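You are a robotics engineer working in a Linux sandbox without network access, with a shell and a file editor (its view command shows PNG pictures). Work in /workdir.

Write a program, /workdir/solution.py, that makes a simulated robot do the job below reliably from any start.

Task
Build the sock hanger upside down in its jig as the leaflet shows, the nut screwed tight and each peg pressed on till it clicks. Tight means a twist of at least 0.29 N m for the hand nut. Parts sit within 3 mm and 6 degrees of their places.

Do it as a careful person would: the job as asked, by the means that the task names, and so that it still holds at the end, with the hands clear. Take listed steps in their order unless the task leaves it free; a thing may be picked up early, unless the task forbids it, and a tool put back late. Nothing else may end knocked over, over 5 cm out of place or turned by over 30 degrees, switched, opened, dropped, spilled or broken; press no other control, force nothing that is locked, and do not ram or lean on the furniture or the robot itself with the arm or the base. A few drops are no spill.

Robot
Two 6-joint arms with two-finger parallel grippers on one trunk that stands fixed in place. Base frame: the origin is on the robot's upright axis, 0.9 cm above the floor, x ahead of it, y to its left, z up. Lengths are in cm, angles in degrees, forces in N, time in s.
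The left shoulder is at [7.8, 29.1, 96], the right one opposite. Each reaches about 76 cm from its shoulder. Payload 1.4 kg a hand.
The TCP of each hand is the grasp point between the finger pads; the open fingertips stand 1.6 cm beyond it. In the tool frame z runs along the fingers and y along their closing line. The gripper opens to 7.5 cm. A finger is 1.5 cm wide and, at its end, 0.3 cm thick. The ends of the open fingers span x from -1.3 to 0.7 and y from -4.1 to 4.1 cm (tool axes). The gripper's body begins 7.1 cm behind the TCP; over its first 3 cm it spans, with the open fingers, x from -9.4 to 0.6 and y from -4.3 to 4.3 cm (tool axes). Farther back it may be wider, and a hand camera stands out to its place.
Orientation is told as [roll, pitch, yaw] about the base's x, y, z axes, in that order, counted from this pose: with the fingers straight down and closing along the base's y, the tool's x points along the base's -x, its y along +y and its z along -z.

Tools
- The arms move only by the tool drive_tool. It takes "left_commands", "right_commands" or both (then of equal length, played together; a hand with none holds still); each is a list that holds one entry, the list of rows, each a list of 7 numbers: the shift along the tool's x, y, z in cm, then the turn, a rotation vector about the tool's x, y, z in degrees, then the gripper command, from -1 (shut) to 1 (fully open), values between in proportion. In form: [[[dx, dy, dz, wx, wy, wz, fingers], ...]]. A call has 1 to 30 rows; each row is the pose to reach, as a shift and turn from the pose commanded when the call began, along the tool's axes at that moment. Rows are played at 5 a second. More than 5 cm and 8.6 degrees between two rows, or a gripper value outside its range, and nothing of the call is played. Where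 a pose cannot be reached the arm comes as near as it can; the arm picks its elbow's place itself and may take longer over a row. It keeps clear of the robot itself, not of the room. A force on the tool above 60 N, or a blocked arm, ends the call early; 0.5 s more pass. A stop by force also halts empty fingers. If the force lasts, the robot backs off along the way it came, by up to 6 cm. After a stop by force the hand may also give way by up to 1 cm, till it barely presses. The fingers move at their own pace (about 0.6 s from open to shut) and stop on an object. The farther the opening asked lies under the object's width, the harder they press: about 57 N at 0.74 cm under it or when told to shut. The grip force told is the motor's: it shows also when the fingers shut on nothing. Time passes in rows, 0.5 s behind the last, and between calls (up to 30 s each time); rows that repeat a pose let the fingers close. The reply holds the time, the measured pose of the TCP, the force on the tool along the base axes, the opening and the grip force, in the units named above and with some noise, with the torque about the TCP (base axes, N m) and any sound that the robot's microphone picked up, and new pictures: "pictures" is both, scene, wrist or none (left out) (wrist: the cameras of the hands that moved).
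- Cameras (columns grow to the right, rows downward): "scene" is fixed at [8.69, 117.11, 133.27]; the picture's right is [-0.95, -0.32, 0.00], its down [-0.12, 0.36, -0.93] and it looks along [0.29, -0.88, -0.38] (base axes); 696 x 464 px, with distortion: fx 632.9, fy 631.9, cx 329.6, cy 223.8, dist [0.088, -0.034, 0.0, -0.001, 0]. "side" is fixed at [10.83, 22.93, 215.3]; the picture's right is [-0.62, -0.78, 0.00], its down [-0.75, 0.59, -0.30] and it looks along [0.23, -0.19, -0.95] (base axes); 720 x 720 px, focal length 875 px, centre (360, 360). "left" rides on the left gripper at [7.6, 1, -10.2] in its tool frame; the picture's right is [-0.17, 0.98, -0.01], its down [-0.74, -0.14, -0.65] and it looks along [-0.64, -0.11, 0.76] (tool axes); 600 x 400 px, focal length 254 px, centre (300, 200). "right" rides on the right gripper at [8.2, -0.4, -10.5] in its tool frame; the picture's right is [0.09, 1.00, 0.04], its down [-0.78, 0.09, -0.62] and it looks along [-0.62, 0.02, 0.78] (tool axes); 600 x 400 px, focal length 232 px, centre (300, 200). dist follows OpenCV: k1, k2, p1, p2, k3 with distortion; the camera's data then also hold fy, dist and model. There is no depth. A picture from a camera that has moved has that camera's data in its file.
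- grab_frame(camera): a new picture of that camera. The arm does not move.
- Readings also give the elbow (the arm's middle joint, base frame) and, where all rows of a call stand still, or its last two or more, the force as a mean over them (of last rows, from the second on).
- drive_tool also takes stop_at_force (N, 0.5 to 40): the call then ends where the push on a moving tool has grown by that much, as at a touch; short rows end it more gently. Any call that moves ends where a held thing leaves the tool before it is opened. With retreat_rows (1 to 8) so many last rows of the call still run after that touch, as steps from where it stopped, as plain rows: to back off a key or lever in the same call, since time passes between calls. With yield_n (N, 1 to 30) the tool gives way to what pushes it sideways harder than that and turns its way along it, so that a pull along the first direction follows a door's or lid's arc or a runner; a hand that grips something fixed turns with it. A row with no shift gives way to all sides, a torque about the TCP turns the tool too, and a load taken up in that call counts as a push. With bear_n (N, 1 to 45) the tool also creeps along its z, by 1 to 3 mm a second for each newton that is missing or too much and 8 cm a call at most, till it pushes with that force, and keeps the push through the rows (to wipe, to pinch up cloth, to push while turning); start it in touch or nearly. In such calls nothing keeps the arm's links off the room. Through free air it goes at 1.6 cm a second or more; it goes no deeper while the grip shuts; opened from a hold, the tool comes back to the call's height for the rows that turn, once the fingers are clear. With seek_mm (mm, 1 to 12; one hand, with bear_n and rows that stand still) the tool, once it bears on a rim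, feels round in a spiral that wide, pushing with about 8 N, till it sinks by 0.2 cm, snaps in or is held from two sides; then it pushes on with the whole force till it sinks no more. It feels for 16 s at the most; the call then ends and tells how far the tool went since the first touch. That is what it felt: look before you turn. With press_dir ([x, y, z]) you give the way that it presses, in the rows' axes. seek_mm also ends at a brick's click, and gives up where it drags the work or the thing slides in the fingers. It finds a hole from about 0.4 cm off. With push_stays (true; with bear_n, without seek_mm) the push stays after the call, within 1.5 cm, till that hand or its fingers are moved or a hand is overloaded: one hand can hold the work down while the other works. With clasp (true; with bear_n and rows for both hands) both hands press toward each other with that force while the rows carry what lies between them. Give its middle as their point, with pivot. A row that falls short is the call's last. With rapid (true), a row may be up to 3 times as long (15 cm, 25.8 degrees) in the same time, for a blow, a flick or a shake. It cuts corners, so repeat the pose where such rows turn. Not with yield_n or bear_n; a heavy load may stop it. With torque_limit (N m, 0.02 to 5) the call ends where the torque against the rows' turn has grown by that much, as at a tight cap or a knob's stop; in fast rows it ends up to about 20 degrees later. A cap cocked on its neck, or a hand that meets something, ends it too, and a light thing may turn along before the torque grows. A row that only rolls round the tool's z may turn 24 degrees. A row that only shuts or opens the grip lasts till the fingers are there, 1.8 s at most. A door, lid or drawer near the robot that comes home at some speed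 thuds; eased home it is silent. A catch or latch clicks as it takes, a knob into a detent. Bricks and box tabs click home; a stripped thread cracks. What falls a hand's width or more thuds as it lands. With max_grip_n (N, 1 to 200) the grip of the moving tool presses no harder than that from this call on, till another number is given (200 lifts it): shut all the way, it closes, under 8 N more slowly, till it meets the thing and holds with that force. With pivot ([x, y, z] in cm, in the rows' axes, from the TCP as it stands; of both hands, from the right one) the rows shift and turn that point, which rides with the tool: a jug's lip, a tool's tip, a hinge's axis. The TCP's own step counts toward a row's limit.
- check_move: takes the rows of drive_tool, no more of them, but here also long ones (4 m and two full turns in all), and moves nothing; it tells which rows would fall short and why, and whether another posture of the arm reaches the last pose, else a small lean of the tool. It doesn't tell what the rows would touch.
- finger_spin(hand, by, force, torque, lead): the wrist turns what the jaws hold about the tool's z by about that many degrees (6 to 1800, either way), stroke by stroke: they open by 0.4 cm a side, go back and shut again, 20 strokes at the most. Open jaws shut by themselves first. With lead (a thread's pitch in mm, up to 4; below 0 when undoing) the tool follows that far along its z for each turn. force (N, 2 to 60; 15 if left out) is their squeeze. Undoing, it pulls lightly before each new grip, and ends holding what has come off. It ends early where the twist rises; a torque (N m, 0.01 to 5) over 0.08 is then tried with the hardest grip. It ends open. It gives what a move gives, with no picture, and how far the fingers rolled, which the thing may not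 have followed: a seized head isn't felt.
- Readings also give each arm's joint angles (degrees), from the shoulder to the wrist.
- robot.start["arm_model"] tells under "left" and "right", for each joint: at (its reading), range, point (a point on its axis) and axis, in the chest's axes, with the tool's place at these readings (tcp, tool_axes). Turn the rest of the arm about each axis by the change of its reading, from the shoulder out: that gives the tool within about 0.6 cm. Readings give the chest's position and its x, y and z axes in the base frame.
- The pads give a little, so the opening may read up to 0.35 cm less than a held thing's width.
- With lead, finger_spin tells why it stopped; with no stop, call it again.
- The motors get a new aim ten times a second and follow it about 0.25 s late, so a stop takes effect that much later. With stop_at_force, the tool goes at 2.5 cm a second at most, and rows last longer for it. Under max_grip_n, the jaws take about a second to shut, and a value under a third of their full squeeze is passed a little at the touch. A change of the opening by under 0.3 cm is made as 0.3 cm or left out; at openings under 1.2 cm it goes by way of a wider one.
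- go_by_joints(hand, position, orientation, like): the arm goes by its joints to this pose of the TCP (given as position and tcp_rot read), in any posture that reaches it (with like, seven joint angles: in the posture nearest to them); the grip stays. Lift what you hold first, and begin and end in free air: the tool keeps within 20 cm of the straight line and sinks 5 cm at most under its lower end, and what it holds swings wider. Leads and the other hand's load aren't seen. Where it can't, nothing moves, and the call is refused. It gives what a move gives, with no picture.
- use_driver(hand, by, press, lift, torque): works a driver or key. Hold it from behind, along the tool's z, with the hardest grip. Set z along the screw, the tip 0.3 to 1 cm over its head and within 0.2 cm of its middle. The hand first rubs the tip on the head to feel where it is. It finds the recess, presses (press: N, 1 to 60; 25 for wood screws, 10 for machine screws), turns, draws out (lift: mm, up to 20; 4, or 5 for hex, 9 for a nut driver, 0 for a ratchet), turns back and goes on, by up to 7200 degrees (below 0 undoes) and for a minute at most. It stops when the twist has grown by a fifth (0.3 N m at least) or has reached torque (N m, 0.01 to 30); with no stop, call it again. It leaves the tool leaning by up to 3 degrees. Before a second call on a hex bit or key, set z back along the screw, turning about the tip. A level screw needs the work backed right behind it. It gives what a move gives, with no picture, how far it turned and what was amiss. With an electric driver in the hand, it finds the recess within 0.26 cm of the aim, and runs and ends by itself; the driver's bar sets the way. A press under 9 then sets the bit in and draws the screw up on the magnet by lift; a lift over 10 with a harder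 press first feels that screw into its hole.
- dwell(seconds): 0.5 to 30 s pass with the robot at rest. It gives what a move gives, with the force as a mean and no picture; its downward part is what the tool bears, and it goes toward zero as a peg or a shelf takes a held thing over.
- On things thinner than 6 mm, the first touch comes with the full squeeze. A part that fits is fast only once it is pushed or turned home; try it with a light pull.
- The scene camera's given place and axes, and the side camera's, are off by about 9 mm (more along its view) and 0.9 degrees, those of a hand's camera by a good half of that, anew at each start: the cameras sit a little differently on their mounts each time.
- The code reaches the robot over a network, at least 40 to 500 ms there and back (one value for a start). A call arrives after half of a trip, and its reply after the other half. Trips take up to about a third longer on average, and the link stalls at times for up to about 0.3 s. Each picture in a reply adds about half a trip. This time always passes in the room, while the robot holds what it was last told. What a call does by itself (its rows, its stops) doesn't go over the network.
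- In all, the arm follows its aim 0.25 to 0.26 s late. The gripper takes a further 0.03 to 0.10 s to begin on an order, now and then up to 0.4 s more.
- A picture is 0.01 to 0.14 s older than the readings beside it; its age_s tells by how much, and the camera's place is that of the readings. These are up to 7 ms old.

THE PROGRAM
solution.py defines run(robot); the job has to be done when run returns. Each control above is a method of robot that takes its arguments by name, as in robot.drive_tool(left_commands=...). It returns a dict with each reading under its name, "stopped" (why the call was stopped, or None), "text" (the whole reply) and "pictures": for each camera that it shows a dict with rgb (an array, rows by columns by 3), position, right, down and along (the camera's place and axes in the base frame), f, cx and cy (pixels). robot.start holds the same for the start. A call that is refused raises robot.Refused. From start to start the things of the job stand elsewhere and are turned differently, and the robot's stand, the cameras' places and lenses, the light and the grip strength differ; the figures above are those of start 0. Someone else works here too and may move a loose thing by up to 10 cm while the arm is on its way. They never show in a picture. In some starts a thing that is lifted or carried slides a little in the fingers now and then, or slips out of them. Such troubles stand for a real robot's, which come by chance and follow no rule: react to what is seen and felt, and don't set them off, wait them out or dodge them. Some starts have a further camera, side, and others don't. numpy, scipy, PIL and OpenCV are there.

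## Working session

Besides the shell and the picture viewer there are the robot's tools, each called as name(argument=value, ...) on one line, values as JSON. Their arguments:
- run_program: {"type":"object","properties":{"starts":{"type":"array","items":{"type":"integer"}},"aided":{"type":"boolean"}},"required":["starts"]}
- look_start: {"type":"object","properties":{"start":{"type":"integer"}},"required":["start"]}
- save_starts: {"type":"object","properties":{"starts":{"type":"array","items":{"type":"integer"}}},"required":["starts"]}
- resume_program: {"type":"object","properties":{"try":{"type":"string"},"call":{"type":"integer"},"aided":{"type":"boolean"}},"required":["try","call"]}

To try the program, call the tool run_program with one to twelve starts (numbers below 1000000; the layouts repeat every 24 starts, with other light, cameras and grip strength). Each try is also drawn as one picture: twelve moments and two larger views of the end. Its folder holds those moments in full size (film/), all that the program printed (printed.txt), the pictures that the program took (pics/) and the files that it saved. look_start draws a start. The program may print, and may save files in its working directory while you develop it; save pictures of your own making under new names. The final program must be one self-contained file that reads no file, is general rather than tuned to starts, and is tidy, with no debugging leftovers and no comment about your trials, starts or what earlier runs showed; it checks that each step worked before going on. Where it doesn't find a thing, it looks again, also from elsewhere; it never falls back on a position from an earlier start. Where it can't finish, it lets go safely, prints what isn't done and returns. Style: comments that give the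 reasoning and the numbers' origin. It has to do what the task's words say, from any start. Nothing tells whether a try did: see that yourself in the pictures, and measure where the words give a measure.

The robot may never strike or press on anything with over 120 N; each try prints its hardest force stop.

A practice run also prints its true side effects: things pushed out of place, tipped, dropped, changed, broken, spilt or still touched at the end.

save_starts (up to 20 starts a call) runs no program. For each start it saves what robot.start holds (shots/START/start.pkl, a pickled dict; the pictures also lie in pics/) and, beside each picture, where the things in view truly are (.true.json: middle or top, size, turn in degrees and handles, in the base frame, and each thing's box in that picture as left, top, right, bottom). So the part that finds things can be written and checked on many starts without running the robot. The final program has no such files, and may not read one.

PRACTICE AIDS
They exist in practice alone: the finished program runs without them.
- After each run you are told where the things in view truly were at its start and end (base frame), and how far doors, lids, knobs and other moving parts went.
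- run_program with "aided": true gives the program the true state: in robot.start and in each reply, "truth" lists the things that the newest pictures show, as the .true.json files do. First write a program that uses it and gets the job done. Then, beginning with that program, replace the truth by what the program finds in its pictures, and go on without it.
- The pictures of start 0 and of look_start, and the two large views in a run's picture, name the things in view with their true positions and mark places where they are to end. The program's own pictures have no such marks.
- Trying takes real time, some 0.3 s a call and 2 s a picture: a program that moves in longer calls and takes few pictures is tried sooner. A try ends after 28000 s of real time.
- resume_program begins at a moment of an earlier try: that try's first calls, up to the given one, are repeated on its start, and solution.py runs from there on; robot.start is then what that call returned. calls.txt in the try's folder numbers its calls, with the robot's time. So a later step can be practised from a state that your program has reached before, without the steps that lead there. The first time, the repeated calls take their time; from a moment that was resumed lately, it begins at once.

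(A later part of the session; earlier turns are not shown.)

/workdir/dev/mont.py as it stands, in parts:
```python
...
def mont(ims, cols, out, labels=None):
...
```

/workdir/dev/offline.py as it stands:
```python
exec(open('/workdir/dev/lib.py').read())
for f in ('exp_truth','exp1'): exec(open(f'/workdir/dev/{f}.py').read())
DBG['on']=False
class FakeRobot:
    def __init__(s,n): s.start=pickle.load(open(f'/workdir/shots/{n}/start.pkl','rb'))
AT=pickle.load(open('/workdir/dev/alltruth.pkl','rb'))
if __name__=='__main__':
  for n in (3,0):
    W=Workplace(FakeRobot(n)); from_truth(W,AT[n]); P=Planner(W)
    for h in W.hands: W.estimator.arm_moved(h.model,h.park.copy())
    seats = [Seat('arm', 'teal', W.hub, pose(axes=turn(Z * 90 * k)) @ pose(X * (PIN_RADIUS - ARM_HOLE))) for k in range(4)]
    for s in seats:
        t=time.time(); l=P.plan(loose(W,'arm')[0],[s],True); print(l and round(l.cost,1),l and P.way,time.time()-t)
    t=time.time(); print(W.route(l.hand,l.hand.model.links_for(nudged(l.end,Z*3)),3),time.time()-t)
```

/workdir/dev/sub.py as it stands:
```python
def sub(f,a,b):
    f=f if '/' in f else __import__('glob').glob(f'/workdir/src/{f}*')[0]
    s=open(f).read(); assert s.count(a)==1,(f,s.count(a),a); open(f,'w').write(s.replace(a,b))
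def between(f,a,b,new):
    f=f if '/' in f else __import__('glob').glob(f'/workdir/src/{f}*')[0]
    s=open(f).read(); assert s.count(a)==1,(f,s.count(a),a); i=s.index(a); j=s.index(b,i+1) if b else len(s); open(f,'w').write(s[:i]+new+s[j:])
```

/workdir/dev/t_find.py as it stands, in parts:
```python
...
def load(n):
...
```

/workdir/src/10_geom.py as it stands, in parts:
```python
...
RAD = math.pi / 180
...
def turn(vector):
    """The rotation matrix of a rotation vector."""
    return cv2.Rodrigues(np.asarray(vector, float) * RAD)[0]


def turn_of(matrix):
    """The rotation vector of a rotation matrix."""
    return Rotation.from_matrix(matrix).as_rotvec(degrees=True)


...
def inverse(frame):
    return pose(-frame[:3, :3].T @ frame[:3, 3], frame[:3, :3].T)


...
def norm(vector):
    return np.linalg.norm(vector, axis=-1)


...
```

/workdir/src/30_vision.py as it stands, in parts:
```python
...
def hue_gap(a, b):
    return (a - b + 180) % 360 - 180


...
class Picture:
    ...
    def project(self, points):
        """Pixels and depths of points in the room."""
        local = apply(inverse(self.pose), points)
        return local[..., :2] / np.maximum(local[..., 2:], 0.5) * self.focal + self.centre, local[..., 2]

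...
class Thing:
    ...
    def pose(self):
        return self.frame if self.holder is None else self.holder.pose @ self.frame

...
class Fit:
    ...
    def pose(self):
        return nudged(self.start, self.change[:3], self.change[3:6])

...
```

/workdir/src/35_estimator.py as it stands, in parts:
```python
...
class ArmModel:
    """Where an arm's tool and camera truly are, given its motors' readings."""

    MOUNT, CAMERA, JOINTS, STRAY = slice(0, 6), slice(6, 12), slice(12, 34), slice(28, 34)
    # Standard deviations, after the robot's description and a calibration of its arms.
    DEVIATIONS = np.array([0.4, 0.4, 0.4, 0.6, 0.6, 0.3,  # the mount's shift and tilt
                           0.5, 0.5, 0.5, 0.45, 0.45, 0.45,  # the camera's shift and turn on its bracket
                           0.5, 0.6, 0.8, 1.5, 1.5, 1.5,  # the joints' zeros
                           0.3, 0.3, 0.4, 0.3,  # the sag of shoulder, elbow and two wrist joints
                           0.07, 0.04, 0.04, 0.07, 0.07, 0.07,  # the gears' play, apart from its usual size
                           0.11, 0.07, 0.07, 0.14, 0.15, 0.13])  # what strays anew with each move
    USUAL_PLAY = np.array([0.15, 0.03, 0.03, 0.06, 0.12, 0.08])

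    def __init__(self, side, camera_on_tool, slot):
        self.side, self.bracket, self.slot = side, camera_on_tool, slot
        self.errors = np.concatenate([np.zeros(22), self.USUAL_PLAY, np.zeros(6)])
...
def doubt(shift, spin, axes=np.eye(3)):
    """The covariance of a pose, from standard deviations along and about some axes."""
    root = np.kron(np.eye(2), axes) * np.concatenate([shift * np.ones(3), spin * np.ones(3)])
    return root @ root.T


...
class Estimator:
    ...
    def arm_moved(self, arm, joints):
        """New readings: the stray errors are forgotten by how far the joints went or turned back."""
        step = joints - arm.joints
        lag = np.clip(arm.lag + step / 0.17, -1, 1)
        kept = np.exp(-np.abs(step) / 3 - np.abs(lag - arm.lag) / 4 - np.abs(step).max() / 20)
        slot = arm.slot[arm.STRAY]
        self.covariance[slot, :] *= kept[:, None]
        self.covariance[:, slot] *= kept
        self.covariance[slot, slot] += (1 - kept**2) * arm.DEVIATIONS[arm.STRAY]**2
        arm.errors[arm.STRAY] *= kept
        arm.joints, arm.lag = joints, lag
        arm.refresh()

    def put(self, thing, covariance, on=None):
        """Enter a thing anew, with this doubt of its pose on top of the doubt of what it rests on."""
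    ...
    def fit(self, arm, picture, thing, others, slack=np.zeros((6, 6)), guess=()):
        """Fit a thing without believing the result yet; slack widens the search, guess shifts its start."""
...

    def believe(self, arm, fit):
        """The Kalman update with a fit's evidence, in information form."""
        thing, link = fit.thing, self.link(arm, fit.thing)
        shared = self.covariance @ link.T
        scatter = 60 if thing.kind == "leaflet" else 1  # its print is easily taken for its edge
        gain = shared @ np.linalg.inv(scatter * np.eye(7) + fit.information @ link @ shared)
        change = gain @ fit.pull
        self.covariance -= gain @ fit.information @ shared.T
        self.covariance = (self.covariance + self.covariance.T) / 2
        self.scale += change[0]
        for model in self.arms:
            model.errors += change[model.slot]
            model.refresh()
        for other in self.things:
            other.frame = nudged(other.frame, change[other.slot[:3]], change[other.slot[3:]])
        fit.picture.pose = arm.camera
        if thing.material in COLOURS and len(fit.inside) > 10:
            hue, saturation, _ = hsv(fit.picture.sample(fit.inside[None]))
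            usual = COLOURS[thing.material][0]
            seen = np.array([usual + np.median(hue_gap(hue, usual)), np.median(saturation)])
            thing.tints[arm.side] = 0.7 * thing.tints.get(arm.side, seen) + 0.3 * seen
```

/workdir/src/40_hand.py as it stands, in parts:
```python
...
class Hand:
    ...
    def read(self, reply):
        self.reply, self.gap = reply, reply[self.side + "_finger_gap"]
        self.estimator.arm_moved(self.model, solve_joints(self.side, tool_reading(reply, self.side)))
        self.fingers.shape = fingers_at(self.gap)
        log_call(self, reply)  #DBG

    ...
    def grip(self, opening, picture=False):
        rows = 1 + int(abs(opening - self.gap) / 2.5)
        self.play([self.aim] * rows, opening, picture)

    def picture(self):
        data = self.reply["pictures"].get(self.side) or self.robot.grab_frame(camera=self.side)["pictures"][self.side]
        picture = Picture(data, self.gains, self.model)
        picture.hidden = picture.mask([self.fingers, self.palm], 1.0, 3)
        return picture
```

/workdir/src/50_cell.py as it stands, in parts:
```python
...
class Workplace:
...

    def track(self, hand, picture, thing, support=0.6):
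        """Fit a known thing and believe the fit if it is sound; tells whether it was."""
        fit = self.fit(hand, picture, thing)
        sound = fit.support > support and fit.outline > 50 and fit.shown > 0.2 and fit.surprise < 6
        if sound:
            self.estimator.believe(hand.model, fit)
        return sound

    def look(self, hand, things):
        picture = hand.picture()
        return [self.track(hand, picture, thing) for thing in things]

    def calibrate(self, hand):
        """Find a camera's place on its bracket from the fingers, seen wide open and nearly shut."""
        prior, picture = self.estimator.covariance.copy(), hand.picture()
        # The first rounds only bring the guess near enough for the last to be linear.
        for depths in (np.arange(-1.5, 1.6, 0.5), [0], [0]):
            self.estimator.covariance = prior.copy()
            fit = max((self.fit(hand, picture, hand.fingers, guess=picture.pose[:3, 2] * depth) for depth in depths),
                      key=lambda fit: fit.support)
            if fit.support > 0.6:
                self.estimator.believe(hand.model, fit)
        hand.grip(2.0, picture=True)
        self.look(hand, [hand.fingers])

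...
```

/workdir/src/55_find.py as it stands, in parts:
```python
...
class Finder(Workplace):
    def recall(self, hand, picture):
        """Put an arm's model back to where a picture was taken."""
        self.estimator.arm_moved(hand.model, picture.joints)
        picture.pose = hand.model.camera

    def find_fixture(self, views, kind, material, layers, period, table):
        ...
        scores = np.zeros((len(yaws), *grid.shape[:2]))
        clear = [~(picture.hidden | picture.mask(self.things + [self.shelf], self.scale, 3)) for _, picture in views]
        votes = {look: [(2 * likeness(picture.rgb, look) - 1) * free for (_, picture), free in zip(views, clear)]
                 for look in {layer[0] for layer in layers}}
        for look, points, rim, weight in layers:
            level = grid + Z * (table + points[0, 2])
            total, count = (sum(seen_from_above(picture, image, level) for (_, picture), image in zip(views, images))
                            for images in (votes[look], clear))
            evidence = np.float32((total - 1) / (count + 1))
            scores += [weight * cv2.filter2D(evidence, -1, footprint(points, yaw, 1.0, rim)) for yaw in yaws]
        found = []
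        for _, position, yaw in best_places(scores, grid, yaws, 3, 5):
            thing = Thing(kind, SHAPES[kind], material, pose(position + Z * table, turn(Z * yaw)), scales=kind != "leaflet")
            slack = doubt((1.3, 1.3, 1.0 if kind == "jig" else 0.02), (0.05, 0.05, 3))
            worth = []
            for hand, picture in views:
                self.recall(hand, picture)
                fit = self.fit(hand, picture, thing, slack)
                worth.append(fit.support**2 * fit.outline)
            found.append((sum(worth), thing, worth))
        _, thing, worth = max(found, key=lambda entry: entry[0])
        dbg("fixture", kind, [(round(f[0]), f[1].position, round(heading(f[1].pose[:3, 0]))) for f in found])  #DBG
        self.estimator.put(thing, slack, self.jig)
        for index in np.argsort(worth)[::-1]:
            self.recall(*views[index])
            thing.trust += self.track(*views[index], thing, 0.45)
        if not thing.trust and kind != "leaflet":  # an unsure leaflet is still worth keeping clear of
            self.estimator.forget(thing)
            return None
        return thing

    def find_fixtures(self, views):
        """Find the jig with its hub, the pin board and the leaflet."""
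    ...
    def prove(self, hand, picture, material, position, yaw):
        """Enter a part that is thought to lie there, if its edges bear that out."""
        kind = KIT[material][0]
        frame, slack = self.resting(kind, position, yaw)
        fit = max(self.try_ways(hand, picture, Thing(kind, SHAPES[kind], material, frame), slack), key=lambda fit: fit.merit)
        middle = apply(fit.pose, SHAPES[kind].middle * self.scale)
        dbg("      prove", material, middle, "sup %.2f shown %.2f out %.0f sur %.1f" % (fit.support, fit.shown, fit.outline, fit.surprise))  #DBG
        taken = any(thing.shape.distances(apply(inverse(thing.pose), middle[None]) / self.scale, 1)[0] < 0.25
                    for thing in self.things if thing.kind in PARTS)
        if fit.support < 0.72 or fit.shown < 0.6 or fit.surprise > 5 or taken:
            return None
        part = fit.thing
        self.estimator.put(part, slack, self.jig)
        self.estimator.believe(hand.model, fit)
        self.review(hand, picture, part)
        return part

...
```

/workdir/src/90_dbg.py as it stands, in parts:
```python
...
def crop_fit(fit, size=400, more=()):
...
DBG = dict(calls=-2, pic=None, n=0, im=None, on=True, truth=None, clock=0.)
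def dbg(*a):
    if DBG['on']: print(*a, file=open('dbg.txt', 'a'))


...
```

View /workdir/pics/m.png

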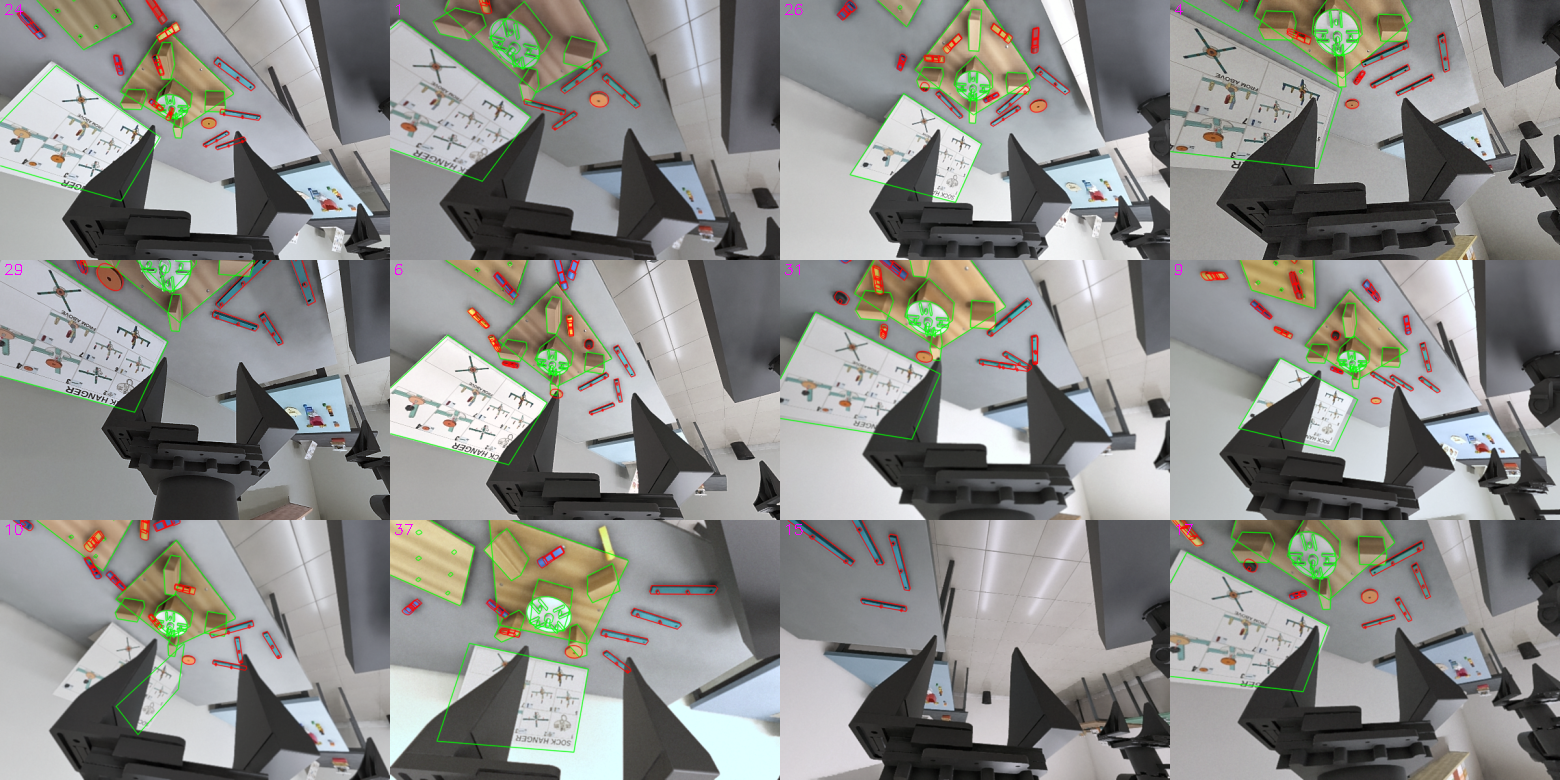

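```bash
cd /workdir && cat > /tmp/a.py <<'EOF'
exec(open('/workdir/dev/t_find.py').read())
os.chdir('/tmp'); os.system('rm -rf dbg.txt v'); ims=[]
for n in (31,37,10):
    W,views=load(n); DBG['on']=n==10; W.find_fixtures(views); DBG['on']=False
    print(n,W.scale); 
    for a in W.estimator.arms: print(a.errors[:22])
    out=[]
    for h,p in views:
        W.recall(h,p); f=W.fit(h,p,W.jig)
        if f.outline>100: out.append('%s %.2f/%.1f'%(h.side[0],f.support,f.surprise))
    print(out)
    if n!=10:
      for k in (6,11): W.recall(*views[k]); ims.append(crop_fit(W.fit(*views[k],W.jig),560))
mont(ims,2,'/workdir/pics/m.png')
EOF
python /tmp/a.py; grep fixture /tmp/dbg.txt
```

```text
31 0.9875950351325862
[-0.44  0.22 -0.04 -0.04  0.19 -0.2  -0.26  0.13 -0.08  0.7  -0.51  0.28 -0.56 -1.7  -0.74 -2.78  2.6  -4.27  0.04 -0.1  -0.22 -0.02]
[ 0.06 -0.06 -0.2   0.27 -0.81  0.05 -0.5   0.18 -0.28  0.11 -0.57  0.3   0.14 -0.06  0.51 -0.12 -0.42  0.14  0.29  0.07  0.36 -0.01]
['l 0.53/3.2', 'r 0.70/2.2', 'l 0.81/1.7', 'l 0.75/8.0', 'l 0.52/1.4', 'l 0.68/2.1', 'r 0.99/1.3', 'r 0.85/0.9', 'r 0.98/0.7', 'r 0.93/1.1']
37 1.0374954359288922
[-0.18  0.57  0.12  0.07 -0.09  0.1  -0.75  0.32  0.35  0.13  0.14 -0.04  0.28  0.43  0.23  1.14 -2.55  2.98 -0.03  0.03  0.15 -0.03]
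[ 0.4  -0.4  -0.1  -0.41 -0.08 -0.16 -0.17  0.33  1.08 -0.53  0.33 -0.07 -0.44  0.19  0.27  2.78  2.13  2.99  0.19  0.03  0.08  0.03]
['l 0.91/0.9', 'r 0.64/1.6', 'l 1.00/1.2', 'l 0.96/0.9', 'l 0.89/1.8', 'l 0.95/0.9', 'l 0.90/1.3', 'r 0.89/1.8', 'r 0.72/0.6', 'r 0.94/1.5', 'r 0.87/1.7']
10 0.9693027871768672
[ 0.28 -0.05  0.18  0.07  0.32 -0.04  0.48 -0.11 -0.26  0.28  0.9   0.31 -0.12  0.05  0.3   1.45  1.72  1.3   0.16  0.04  0.16 -0.  ]
[-0.11 -0.12 -0.21 -0.17 -0.6   0.04  0.02  0.2   0.19 -0.14  0.09 -0.08  0.11  0.31 -0.04  0.87  0.8  -0.72  0.12 -0.01  0.21 -0.09]
['l 0.93/0.8', 'r 0.93/1.3', 'l 0.97/1.2', 'l 0.91/0.4', 'l 1.00/0.7', 'l 0.92/0.5', 'r 0.97/0.9', 'r 0.93/1.1', 'r 1.00/1.4', 'r 0.96/0.9']
fixture jig [(2316, array([53.,  4., 74.]), 45), (1886, array([58.,  4., 74.]), 45), (196, array([49.,  7., 74.]), 25)]
fixture board [(1395, array([ 52.  , -22.  ,  74.14]), 0), (1133, array([ 57.  , -21.  ,  74.14]), 10), (21, array([ 55.  , -26.  ,  74.14]), 50)]
fixture leaflet [(14, array([83.  ,  8.  , 74.18]), 95), (10, array([71.  , 26.  , 74.18]), -35), (24, array([75.  , 35.  , 74.18]), -45)]
```

View /workdir/pics/m.png

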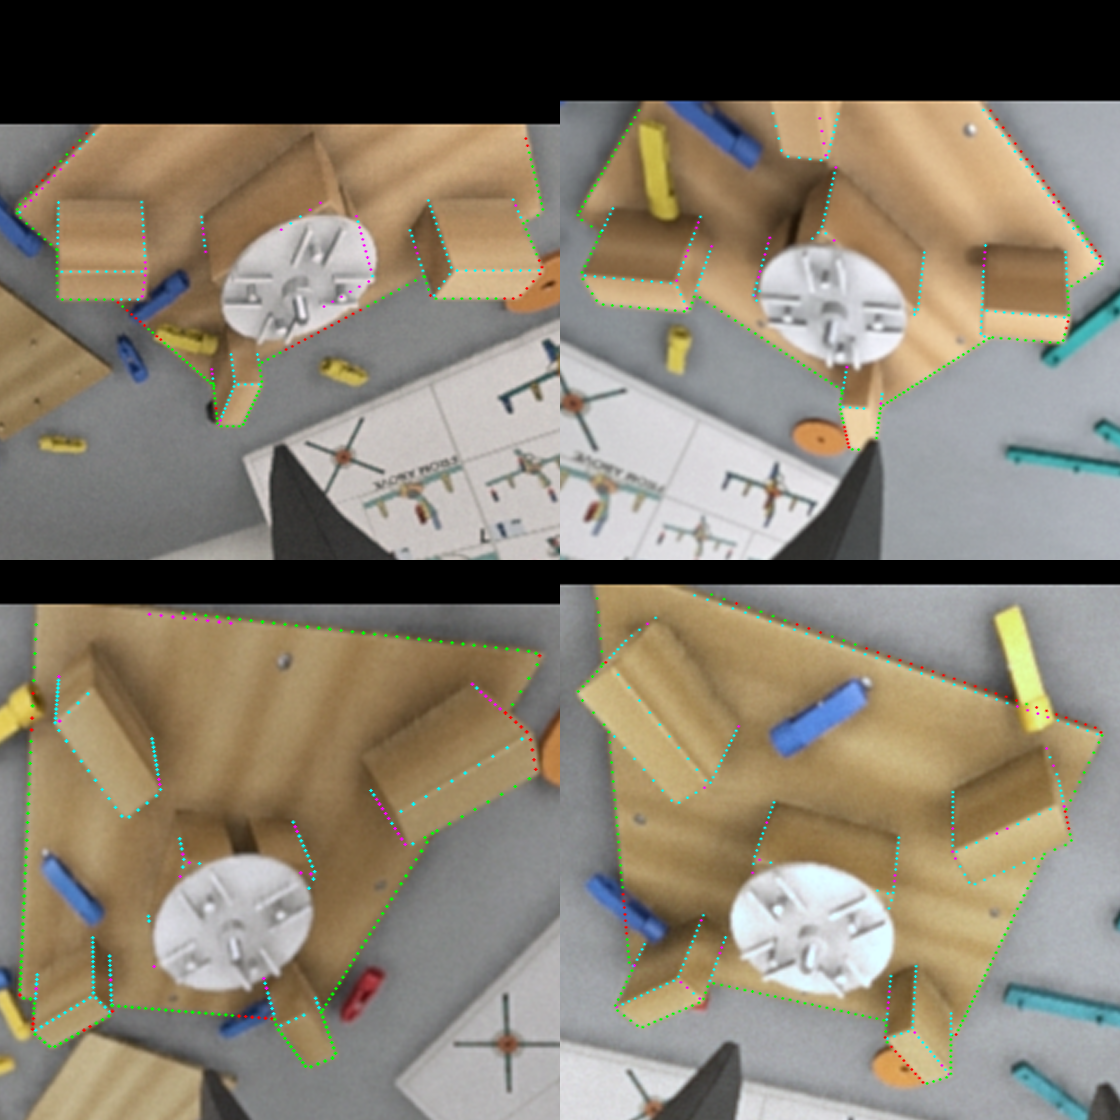

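```bash
cd /workdir && python - <<'EOF'
exec(open('/workdir/dev/sub.py').read())
sub('35','''        scatter = 60 if thing.kind == "leaflet" else 1  # its print is easily taken for its edge
''','')
sub('35','def believe(self, arm, fit):','def believe(self, arm, fit, scatter):')
sub('35','in information form."""','in information form; scatter weakens the evidence."""')
sub('35','0.5, 0.6, 0.8, 1.5, 1.5, 1.5,','0.5, 0.6, 0.7, 2.2, 2.2, 2.2,')
sub('35','''        arm.errors[arm.STRAY] *= kept
''','''        arm.errors[arm.STRAY] *= kept
        # No model is exact, so a little of all else is forgotten too.
        self.covariance[arm.slot, arm.slot] += (1 - kept.min()) * (0.01 * arm.DEVIATIONS)**2
        self.covariance[0, 0] += (1 - kept.min()) * 0.0003**2
''')
sub('50','thing, support=0.6):','thing, scatter=3, support=0.6):')
sub('50','''            self.estimator.believe(hand.model, fit)
        return sound''','''            self.estimator.believe(hand.model, fit, scatter)
        return sound''')
between('50','        prior, picture = self','        hand.grip(2.0','''        picture = hand.picture()
        fits = [self.fit(hand, picture, hand.fingers, guess=picture.pose[:3, 2] * depth) for depth in np.arange(-1.5, 1.6, 0.5)]
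        best = max(fits, key=lambda fit: fit.support)
        if best.support > 0.6:  # weak evidence first: it only brings the guess near enough for the filter to be linear
            self.estimator.believe(hand.model, best, 30)
        self.track(hand, picture, hand.fingers)
''')
sub('55','self.estimator.believe(hand.model, fit)','self.estimator.believe(hand.model, fit, 3)')
between('55','        for index in np.argsort(worth)','        if not thing.trust','''        # Weak evidence first, while the arms' errors are large; the leaflet's print is easily taken for its edge.
        for scatter, index in itertools.product((200, 60 if kind == "leaflet" else 15), np.argsort(worth)[::-1]):
            self.recall(*views[index])
            thing.trust += self.track(*views[index], thing, scatter, 0.45)
''')
sub('55','(0.05, 0.05, 3))','(0.05, 5 if kind == "leaflet" else 0.05, 3), turn(Z * yaw))')
sub('55','''        found = []
''','''        if kind == "leaflet":  # it faces the robot
            scores[np.abs(hue_gap(yaws[:, None, None], np.arctan2(grid[..., 1], grid[..., 0]) / RAD)) > 45] = -np.inf
        found = []
''')
sub('dev/t_find.py',",*out)",",[(r[:3,3].round(),turn_of(r[:3,:3]).round()) for r in [inverse(pose(W.jig.position))@t.pose for t in W.things if t.kind=='leaflet']],*out)")
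EOF
sed -i 's/hue_gap/angle_gap/g' src/*.py dev/*.py
python dev/t_find.py 24 1 26 4 29 6 31 9 10 37 15 17 | sed 's/array//g'
```

```text
24 scale 0.994/1.000~0.003 err [ 0.35 -0.04 -0.11] [0.08 0.07 0.09] [('j', 20), ('b', 18), ('l', 13)] [(([23., -6., -0.]), ([ 0.,  4., -2.]))] MISS swivel peg [59.2, 12.0, 74.8]
1 scale 1.055/1.056~0.002 err [0.14 0.08 0.04] [0.23 0.15 0.13] [('j', 20), ('b', 16), ('l', 10)] [(([28.,  2.,  0.]), ([-0.,  0.,  2.]))]
26 scale 0.963/0.965~0.002 err [-0.18  0.38  0.3 ] [0.09 0.13 0.08] [('j', 18), ('b', 18), ('l', 18)] [(([24., 13., -0.]), ([0., 0., 4.]))]
4 scale 0.983/0.986~0.003 err [ 0.12 -0.59  0.15] [0.24 0.16 0.06] [('j', 16), ('b', 18), ('l', 0)] [(([14., -4., -0.]), ([-0.,  0., -0.]))]
29 scale 1.038/1.049~0.002 err [-0.38 -0.11 -0.03] [0.14 0.09 0.13] [('j', 16), ('b', 14), ('l', 16)] [(([25., -5.,  0.]), ([-0.,  0.,  0.]))]
6 scale 0.970/0.972~0.002 err [0.29 0.59 0.25] [0.27 0.14 0.05] [('j', 20), ('b', 16), ('l', 12)] [(([25., -5., -0.]), ([ 0., -0., -8.]))]
31 scale 1.000/1.014~0.003 err [-0.69  0.48 -0.27] [0.26 0.2  0.08] [('j', 19), ('b', 18), ('l', 11)] [(([28.,  1., -0.]), ([-0.,  0., -2.]))]
9 scale 0.969/0.972~0.002 err [ 0.28 -0.51  0.15] [0.21 0.18 0.06] [('j', 20), ('b', 20), ('l', 13)] [(([26., 10., -0.]), ([-0., -1., 10.]))] FALSE teal [50. 28. 74.] t0.4 MISS hanger arm [49.2, 32.7, 74.5]
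10 scale 0.971/0.972~0.002 err [ 0.24 -0.2   0.34] [0.17 0.16 0.08] [('j', 20), ('b', 18), ('l', 12)] [(([24., 14., -0.]), ([-0., -1., -3.]))]
37 scale 1.044/1.035~0.002 err [ 0.22 -0.15  0.96] [0.24 0.41 0.12] [('j', 20), ('b', 17), ('l', 11)] [(([24., 13.,  0.]), ([ 1., -4., 27.]))] MISS swivel peg [30.1, 0.0, 75.7]
15 scale 0.960/0.965~0.002 err [-0.04 -0.58  0.2 ] [0.25 0.25 0.06] [('j', 16), ('b', 8), ('l', 16)] [(([ 16., -18.,  -0.]), ([ -0.,  -0., -42.]))] FALSE yellow [ 31. -39.  76.] t0.3 MISS swivel peg [30.0, -40.9, 75.4]
17 scale 1.001/1.021~0.002 err [ 0.33 -0.54 -0.82] [0.33 0.45 0.07] [('j', 20), ('b', 14), ('l', 14)] [(([26.,  2.,  0.]), ([ 0.,  0., -1.]))] FALSE teal [50. 33. 75.] t1.2 MISS hanger arm [51.9, 32.8, 74.2]
time 3.5 7.3
```

View /workdir/pics/m.png

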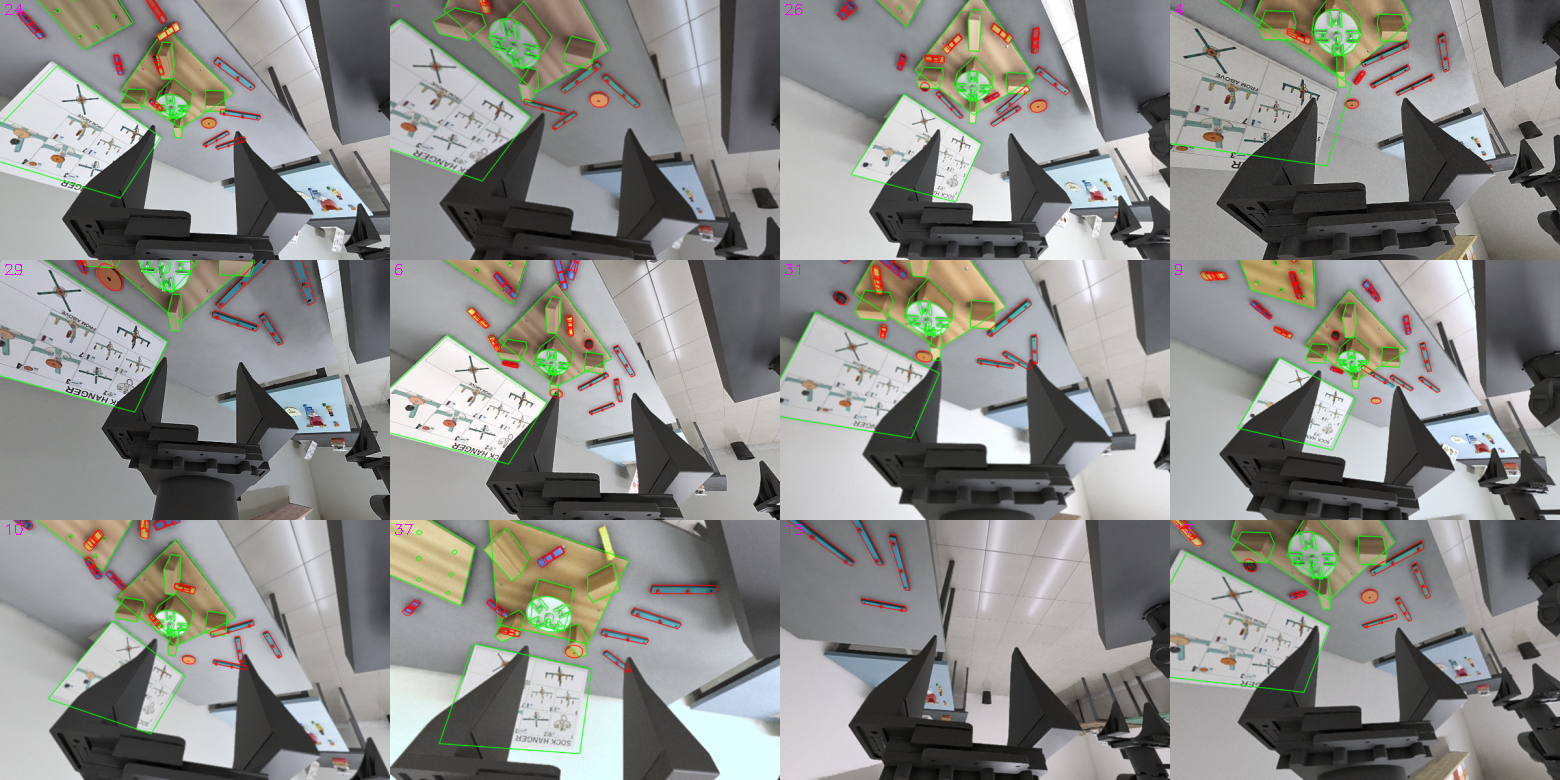

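```bash
cd /workdir && python - <<'EOF'
exec(open('/workdir/dev/sub.py').read())
sub('55','np.float32((total - 1) / (count + 1))','np.float32(total / (count + 1))')
sub('55','''        if kind == "leaflet":  # it faces the robot
            scores[np.abs(angle_gap(yaws[:, None, None], np.arctan2(grid[..., 1], grid[..., 0]) / RAD)) > 45] = -np.inf
''','''        if kind == "leaflet":  # it faces the robot and can't stand in the jig
            scores[np.abs(angle_gap(yaws[:, None, None], np.arctan2(grid[..., 1], grid[..., 0]) / RAD)) > 45] = -np.inf
            scores[:, norm((grid - self.jig.position)[..., :2]) < 18] = -np.inf
''')
EOF
cat > /tmp/a.py <<'EOF'
exec(open('/workdir/dev/t_find.py').read())
for n in (17,37,26,29,31):
    W,views=load(n); W.find_fixtures(views)
    for hand in W.hands:
        out=[]
        for k in (.96,.98,1,1.02,1.04):
            tot=w=0
            for h,p in views:
                if h is not hand: continue
                W.recall(h,p); f0=p.focal.copy(); a=W.fit(h,p,W.jig)
                if a.outline<350: continue
                p.focal=f0*k; d=p.project(W.jig.position)[1]; f=W.fit(h,p,W.jig,doubt(.5,1),p.pose[:3,2]*d*(k-1)); p.focal=f0
                left=f.dbg[3]; tr=f.dbg[4]*f.spans; tot+=(np.minimum(left**2,1)*tr).sum(); w+=tr.sum()
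            out.append(tot/w)
        print(n,hand.side,p.focal,{k:v for k,v in W.hands[0].robot.start['pictures'][hand.side].items() if k in('f','fy','cx','cy','dist')},np.array(out)**.5*10,hand.model.errors[6:18])
EOF
python /tmp/a.py
```

```text
17 left [226. 226.] {'f': 253.0, 'cx': 300.0, 'cy': 200.0} [4.27 3.94 3.81 4.22 4.47] [ 0.05  0.43 -0.22  0.03  0.04  0.15  0.23  0.36 -0.1   1.65 -0.88  1.2 ]Traceback (most recent call last):
  File "/tmp/a.py", line 14, in <module>
    out.append(tot/w)
               ~~~^~
ZeroDivisionError: division by zero
```

```bash
cd /workdir && sed -i 's/a.outline<350/a.outline<220/; s/tot\/w/tot\/(w+1e-9)/; s/p.focal,{k:v.*},np/np/' /tmp/a.py && python /tmp/a.py
```

```text
17 left [4.79 4.67 4.67 4.75 4.65] [ 0.05  0.43 -0.22  0.03  0.04  0.15  0.23  0.36 -0.1   1.65 -0.88  1.2 ]
17 right [5.52 5.4  5.12 5.28 5.36] [-0.35  0.51  0.02 -0.25  0.07 -0.14  0.29 -0.08 -0.24 -1.39  0.52  2.26]
37 left [5.52 5.06 4.43 4.72 5.2 ] [-0.79  0.29  0.46  0.04  0.24 -0.15  0.29  0.42  0.04  1.14 -2.45  2.88]
37 right [5.96 5.99 5.73 5.8  6.02] [-0.14  0.34  1.02 -0.5   0.18 -0.01 -0.53  0.27  0.42  2.6   2.13  2.97]
26 left [5.76 5.62 5.58 5.66 5.86] [ 0.07  0.38 -0.14  0.26 -0.32 -0.52 -0.04  0.45 -0.11 -0.71 -1.5   1.87]
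26 right [5.34 4.79 4.75 4.89 5.19] [ 1.   -0.5  -0.95  0.17 -0.16  0.14 -0.08  0.05  0.16  0.58 -1.37 -2.79]
29 left [5.39 5.02 4.91 4.87 4.9 ] [-0.36 -0.13  0.27 -0.05  0.38 -0.35  0.2   0.38 -0.03  0.66 -0.39  0.64]
29 right [4.91 4.72 4.33 4.48 5.04] [ 0.89  0.09 -1.38  0.1  -0.65 -0.34  0.55  0.07 -0.27 -2.19 -2.05  1.71]
31 left [6.01 5.52 5.18 5.43 5.47] [-0.26  0.1  -0.09  0.63 -0.47  0.18 -1.34 -0.54 -0.62 -5.46  3.36 -5.21]
31 right [5.64 5.68 5.67 5.08 5.34] [-0.5   0.16 -0.3   0.1  -0.51  0.28  0.1   0.36  0.22 -0.22 -0.48  0.39]
```

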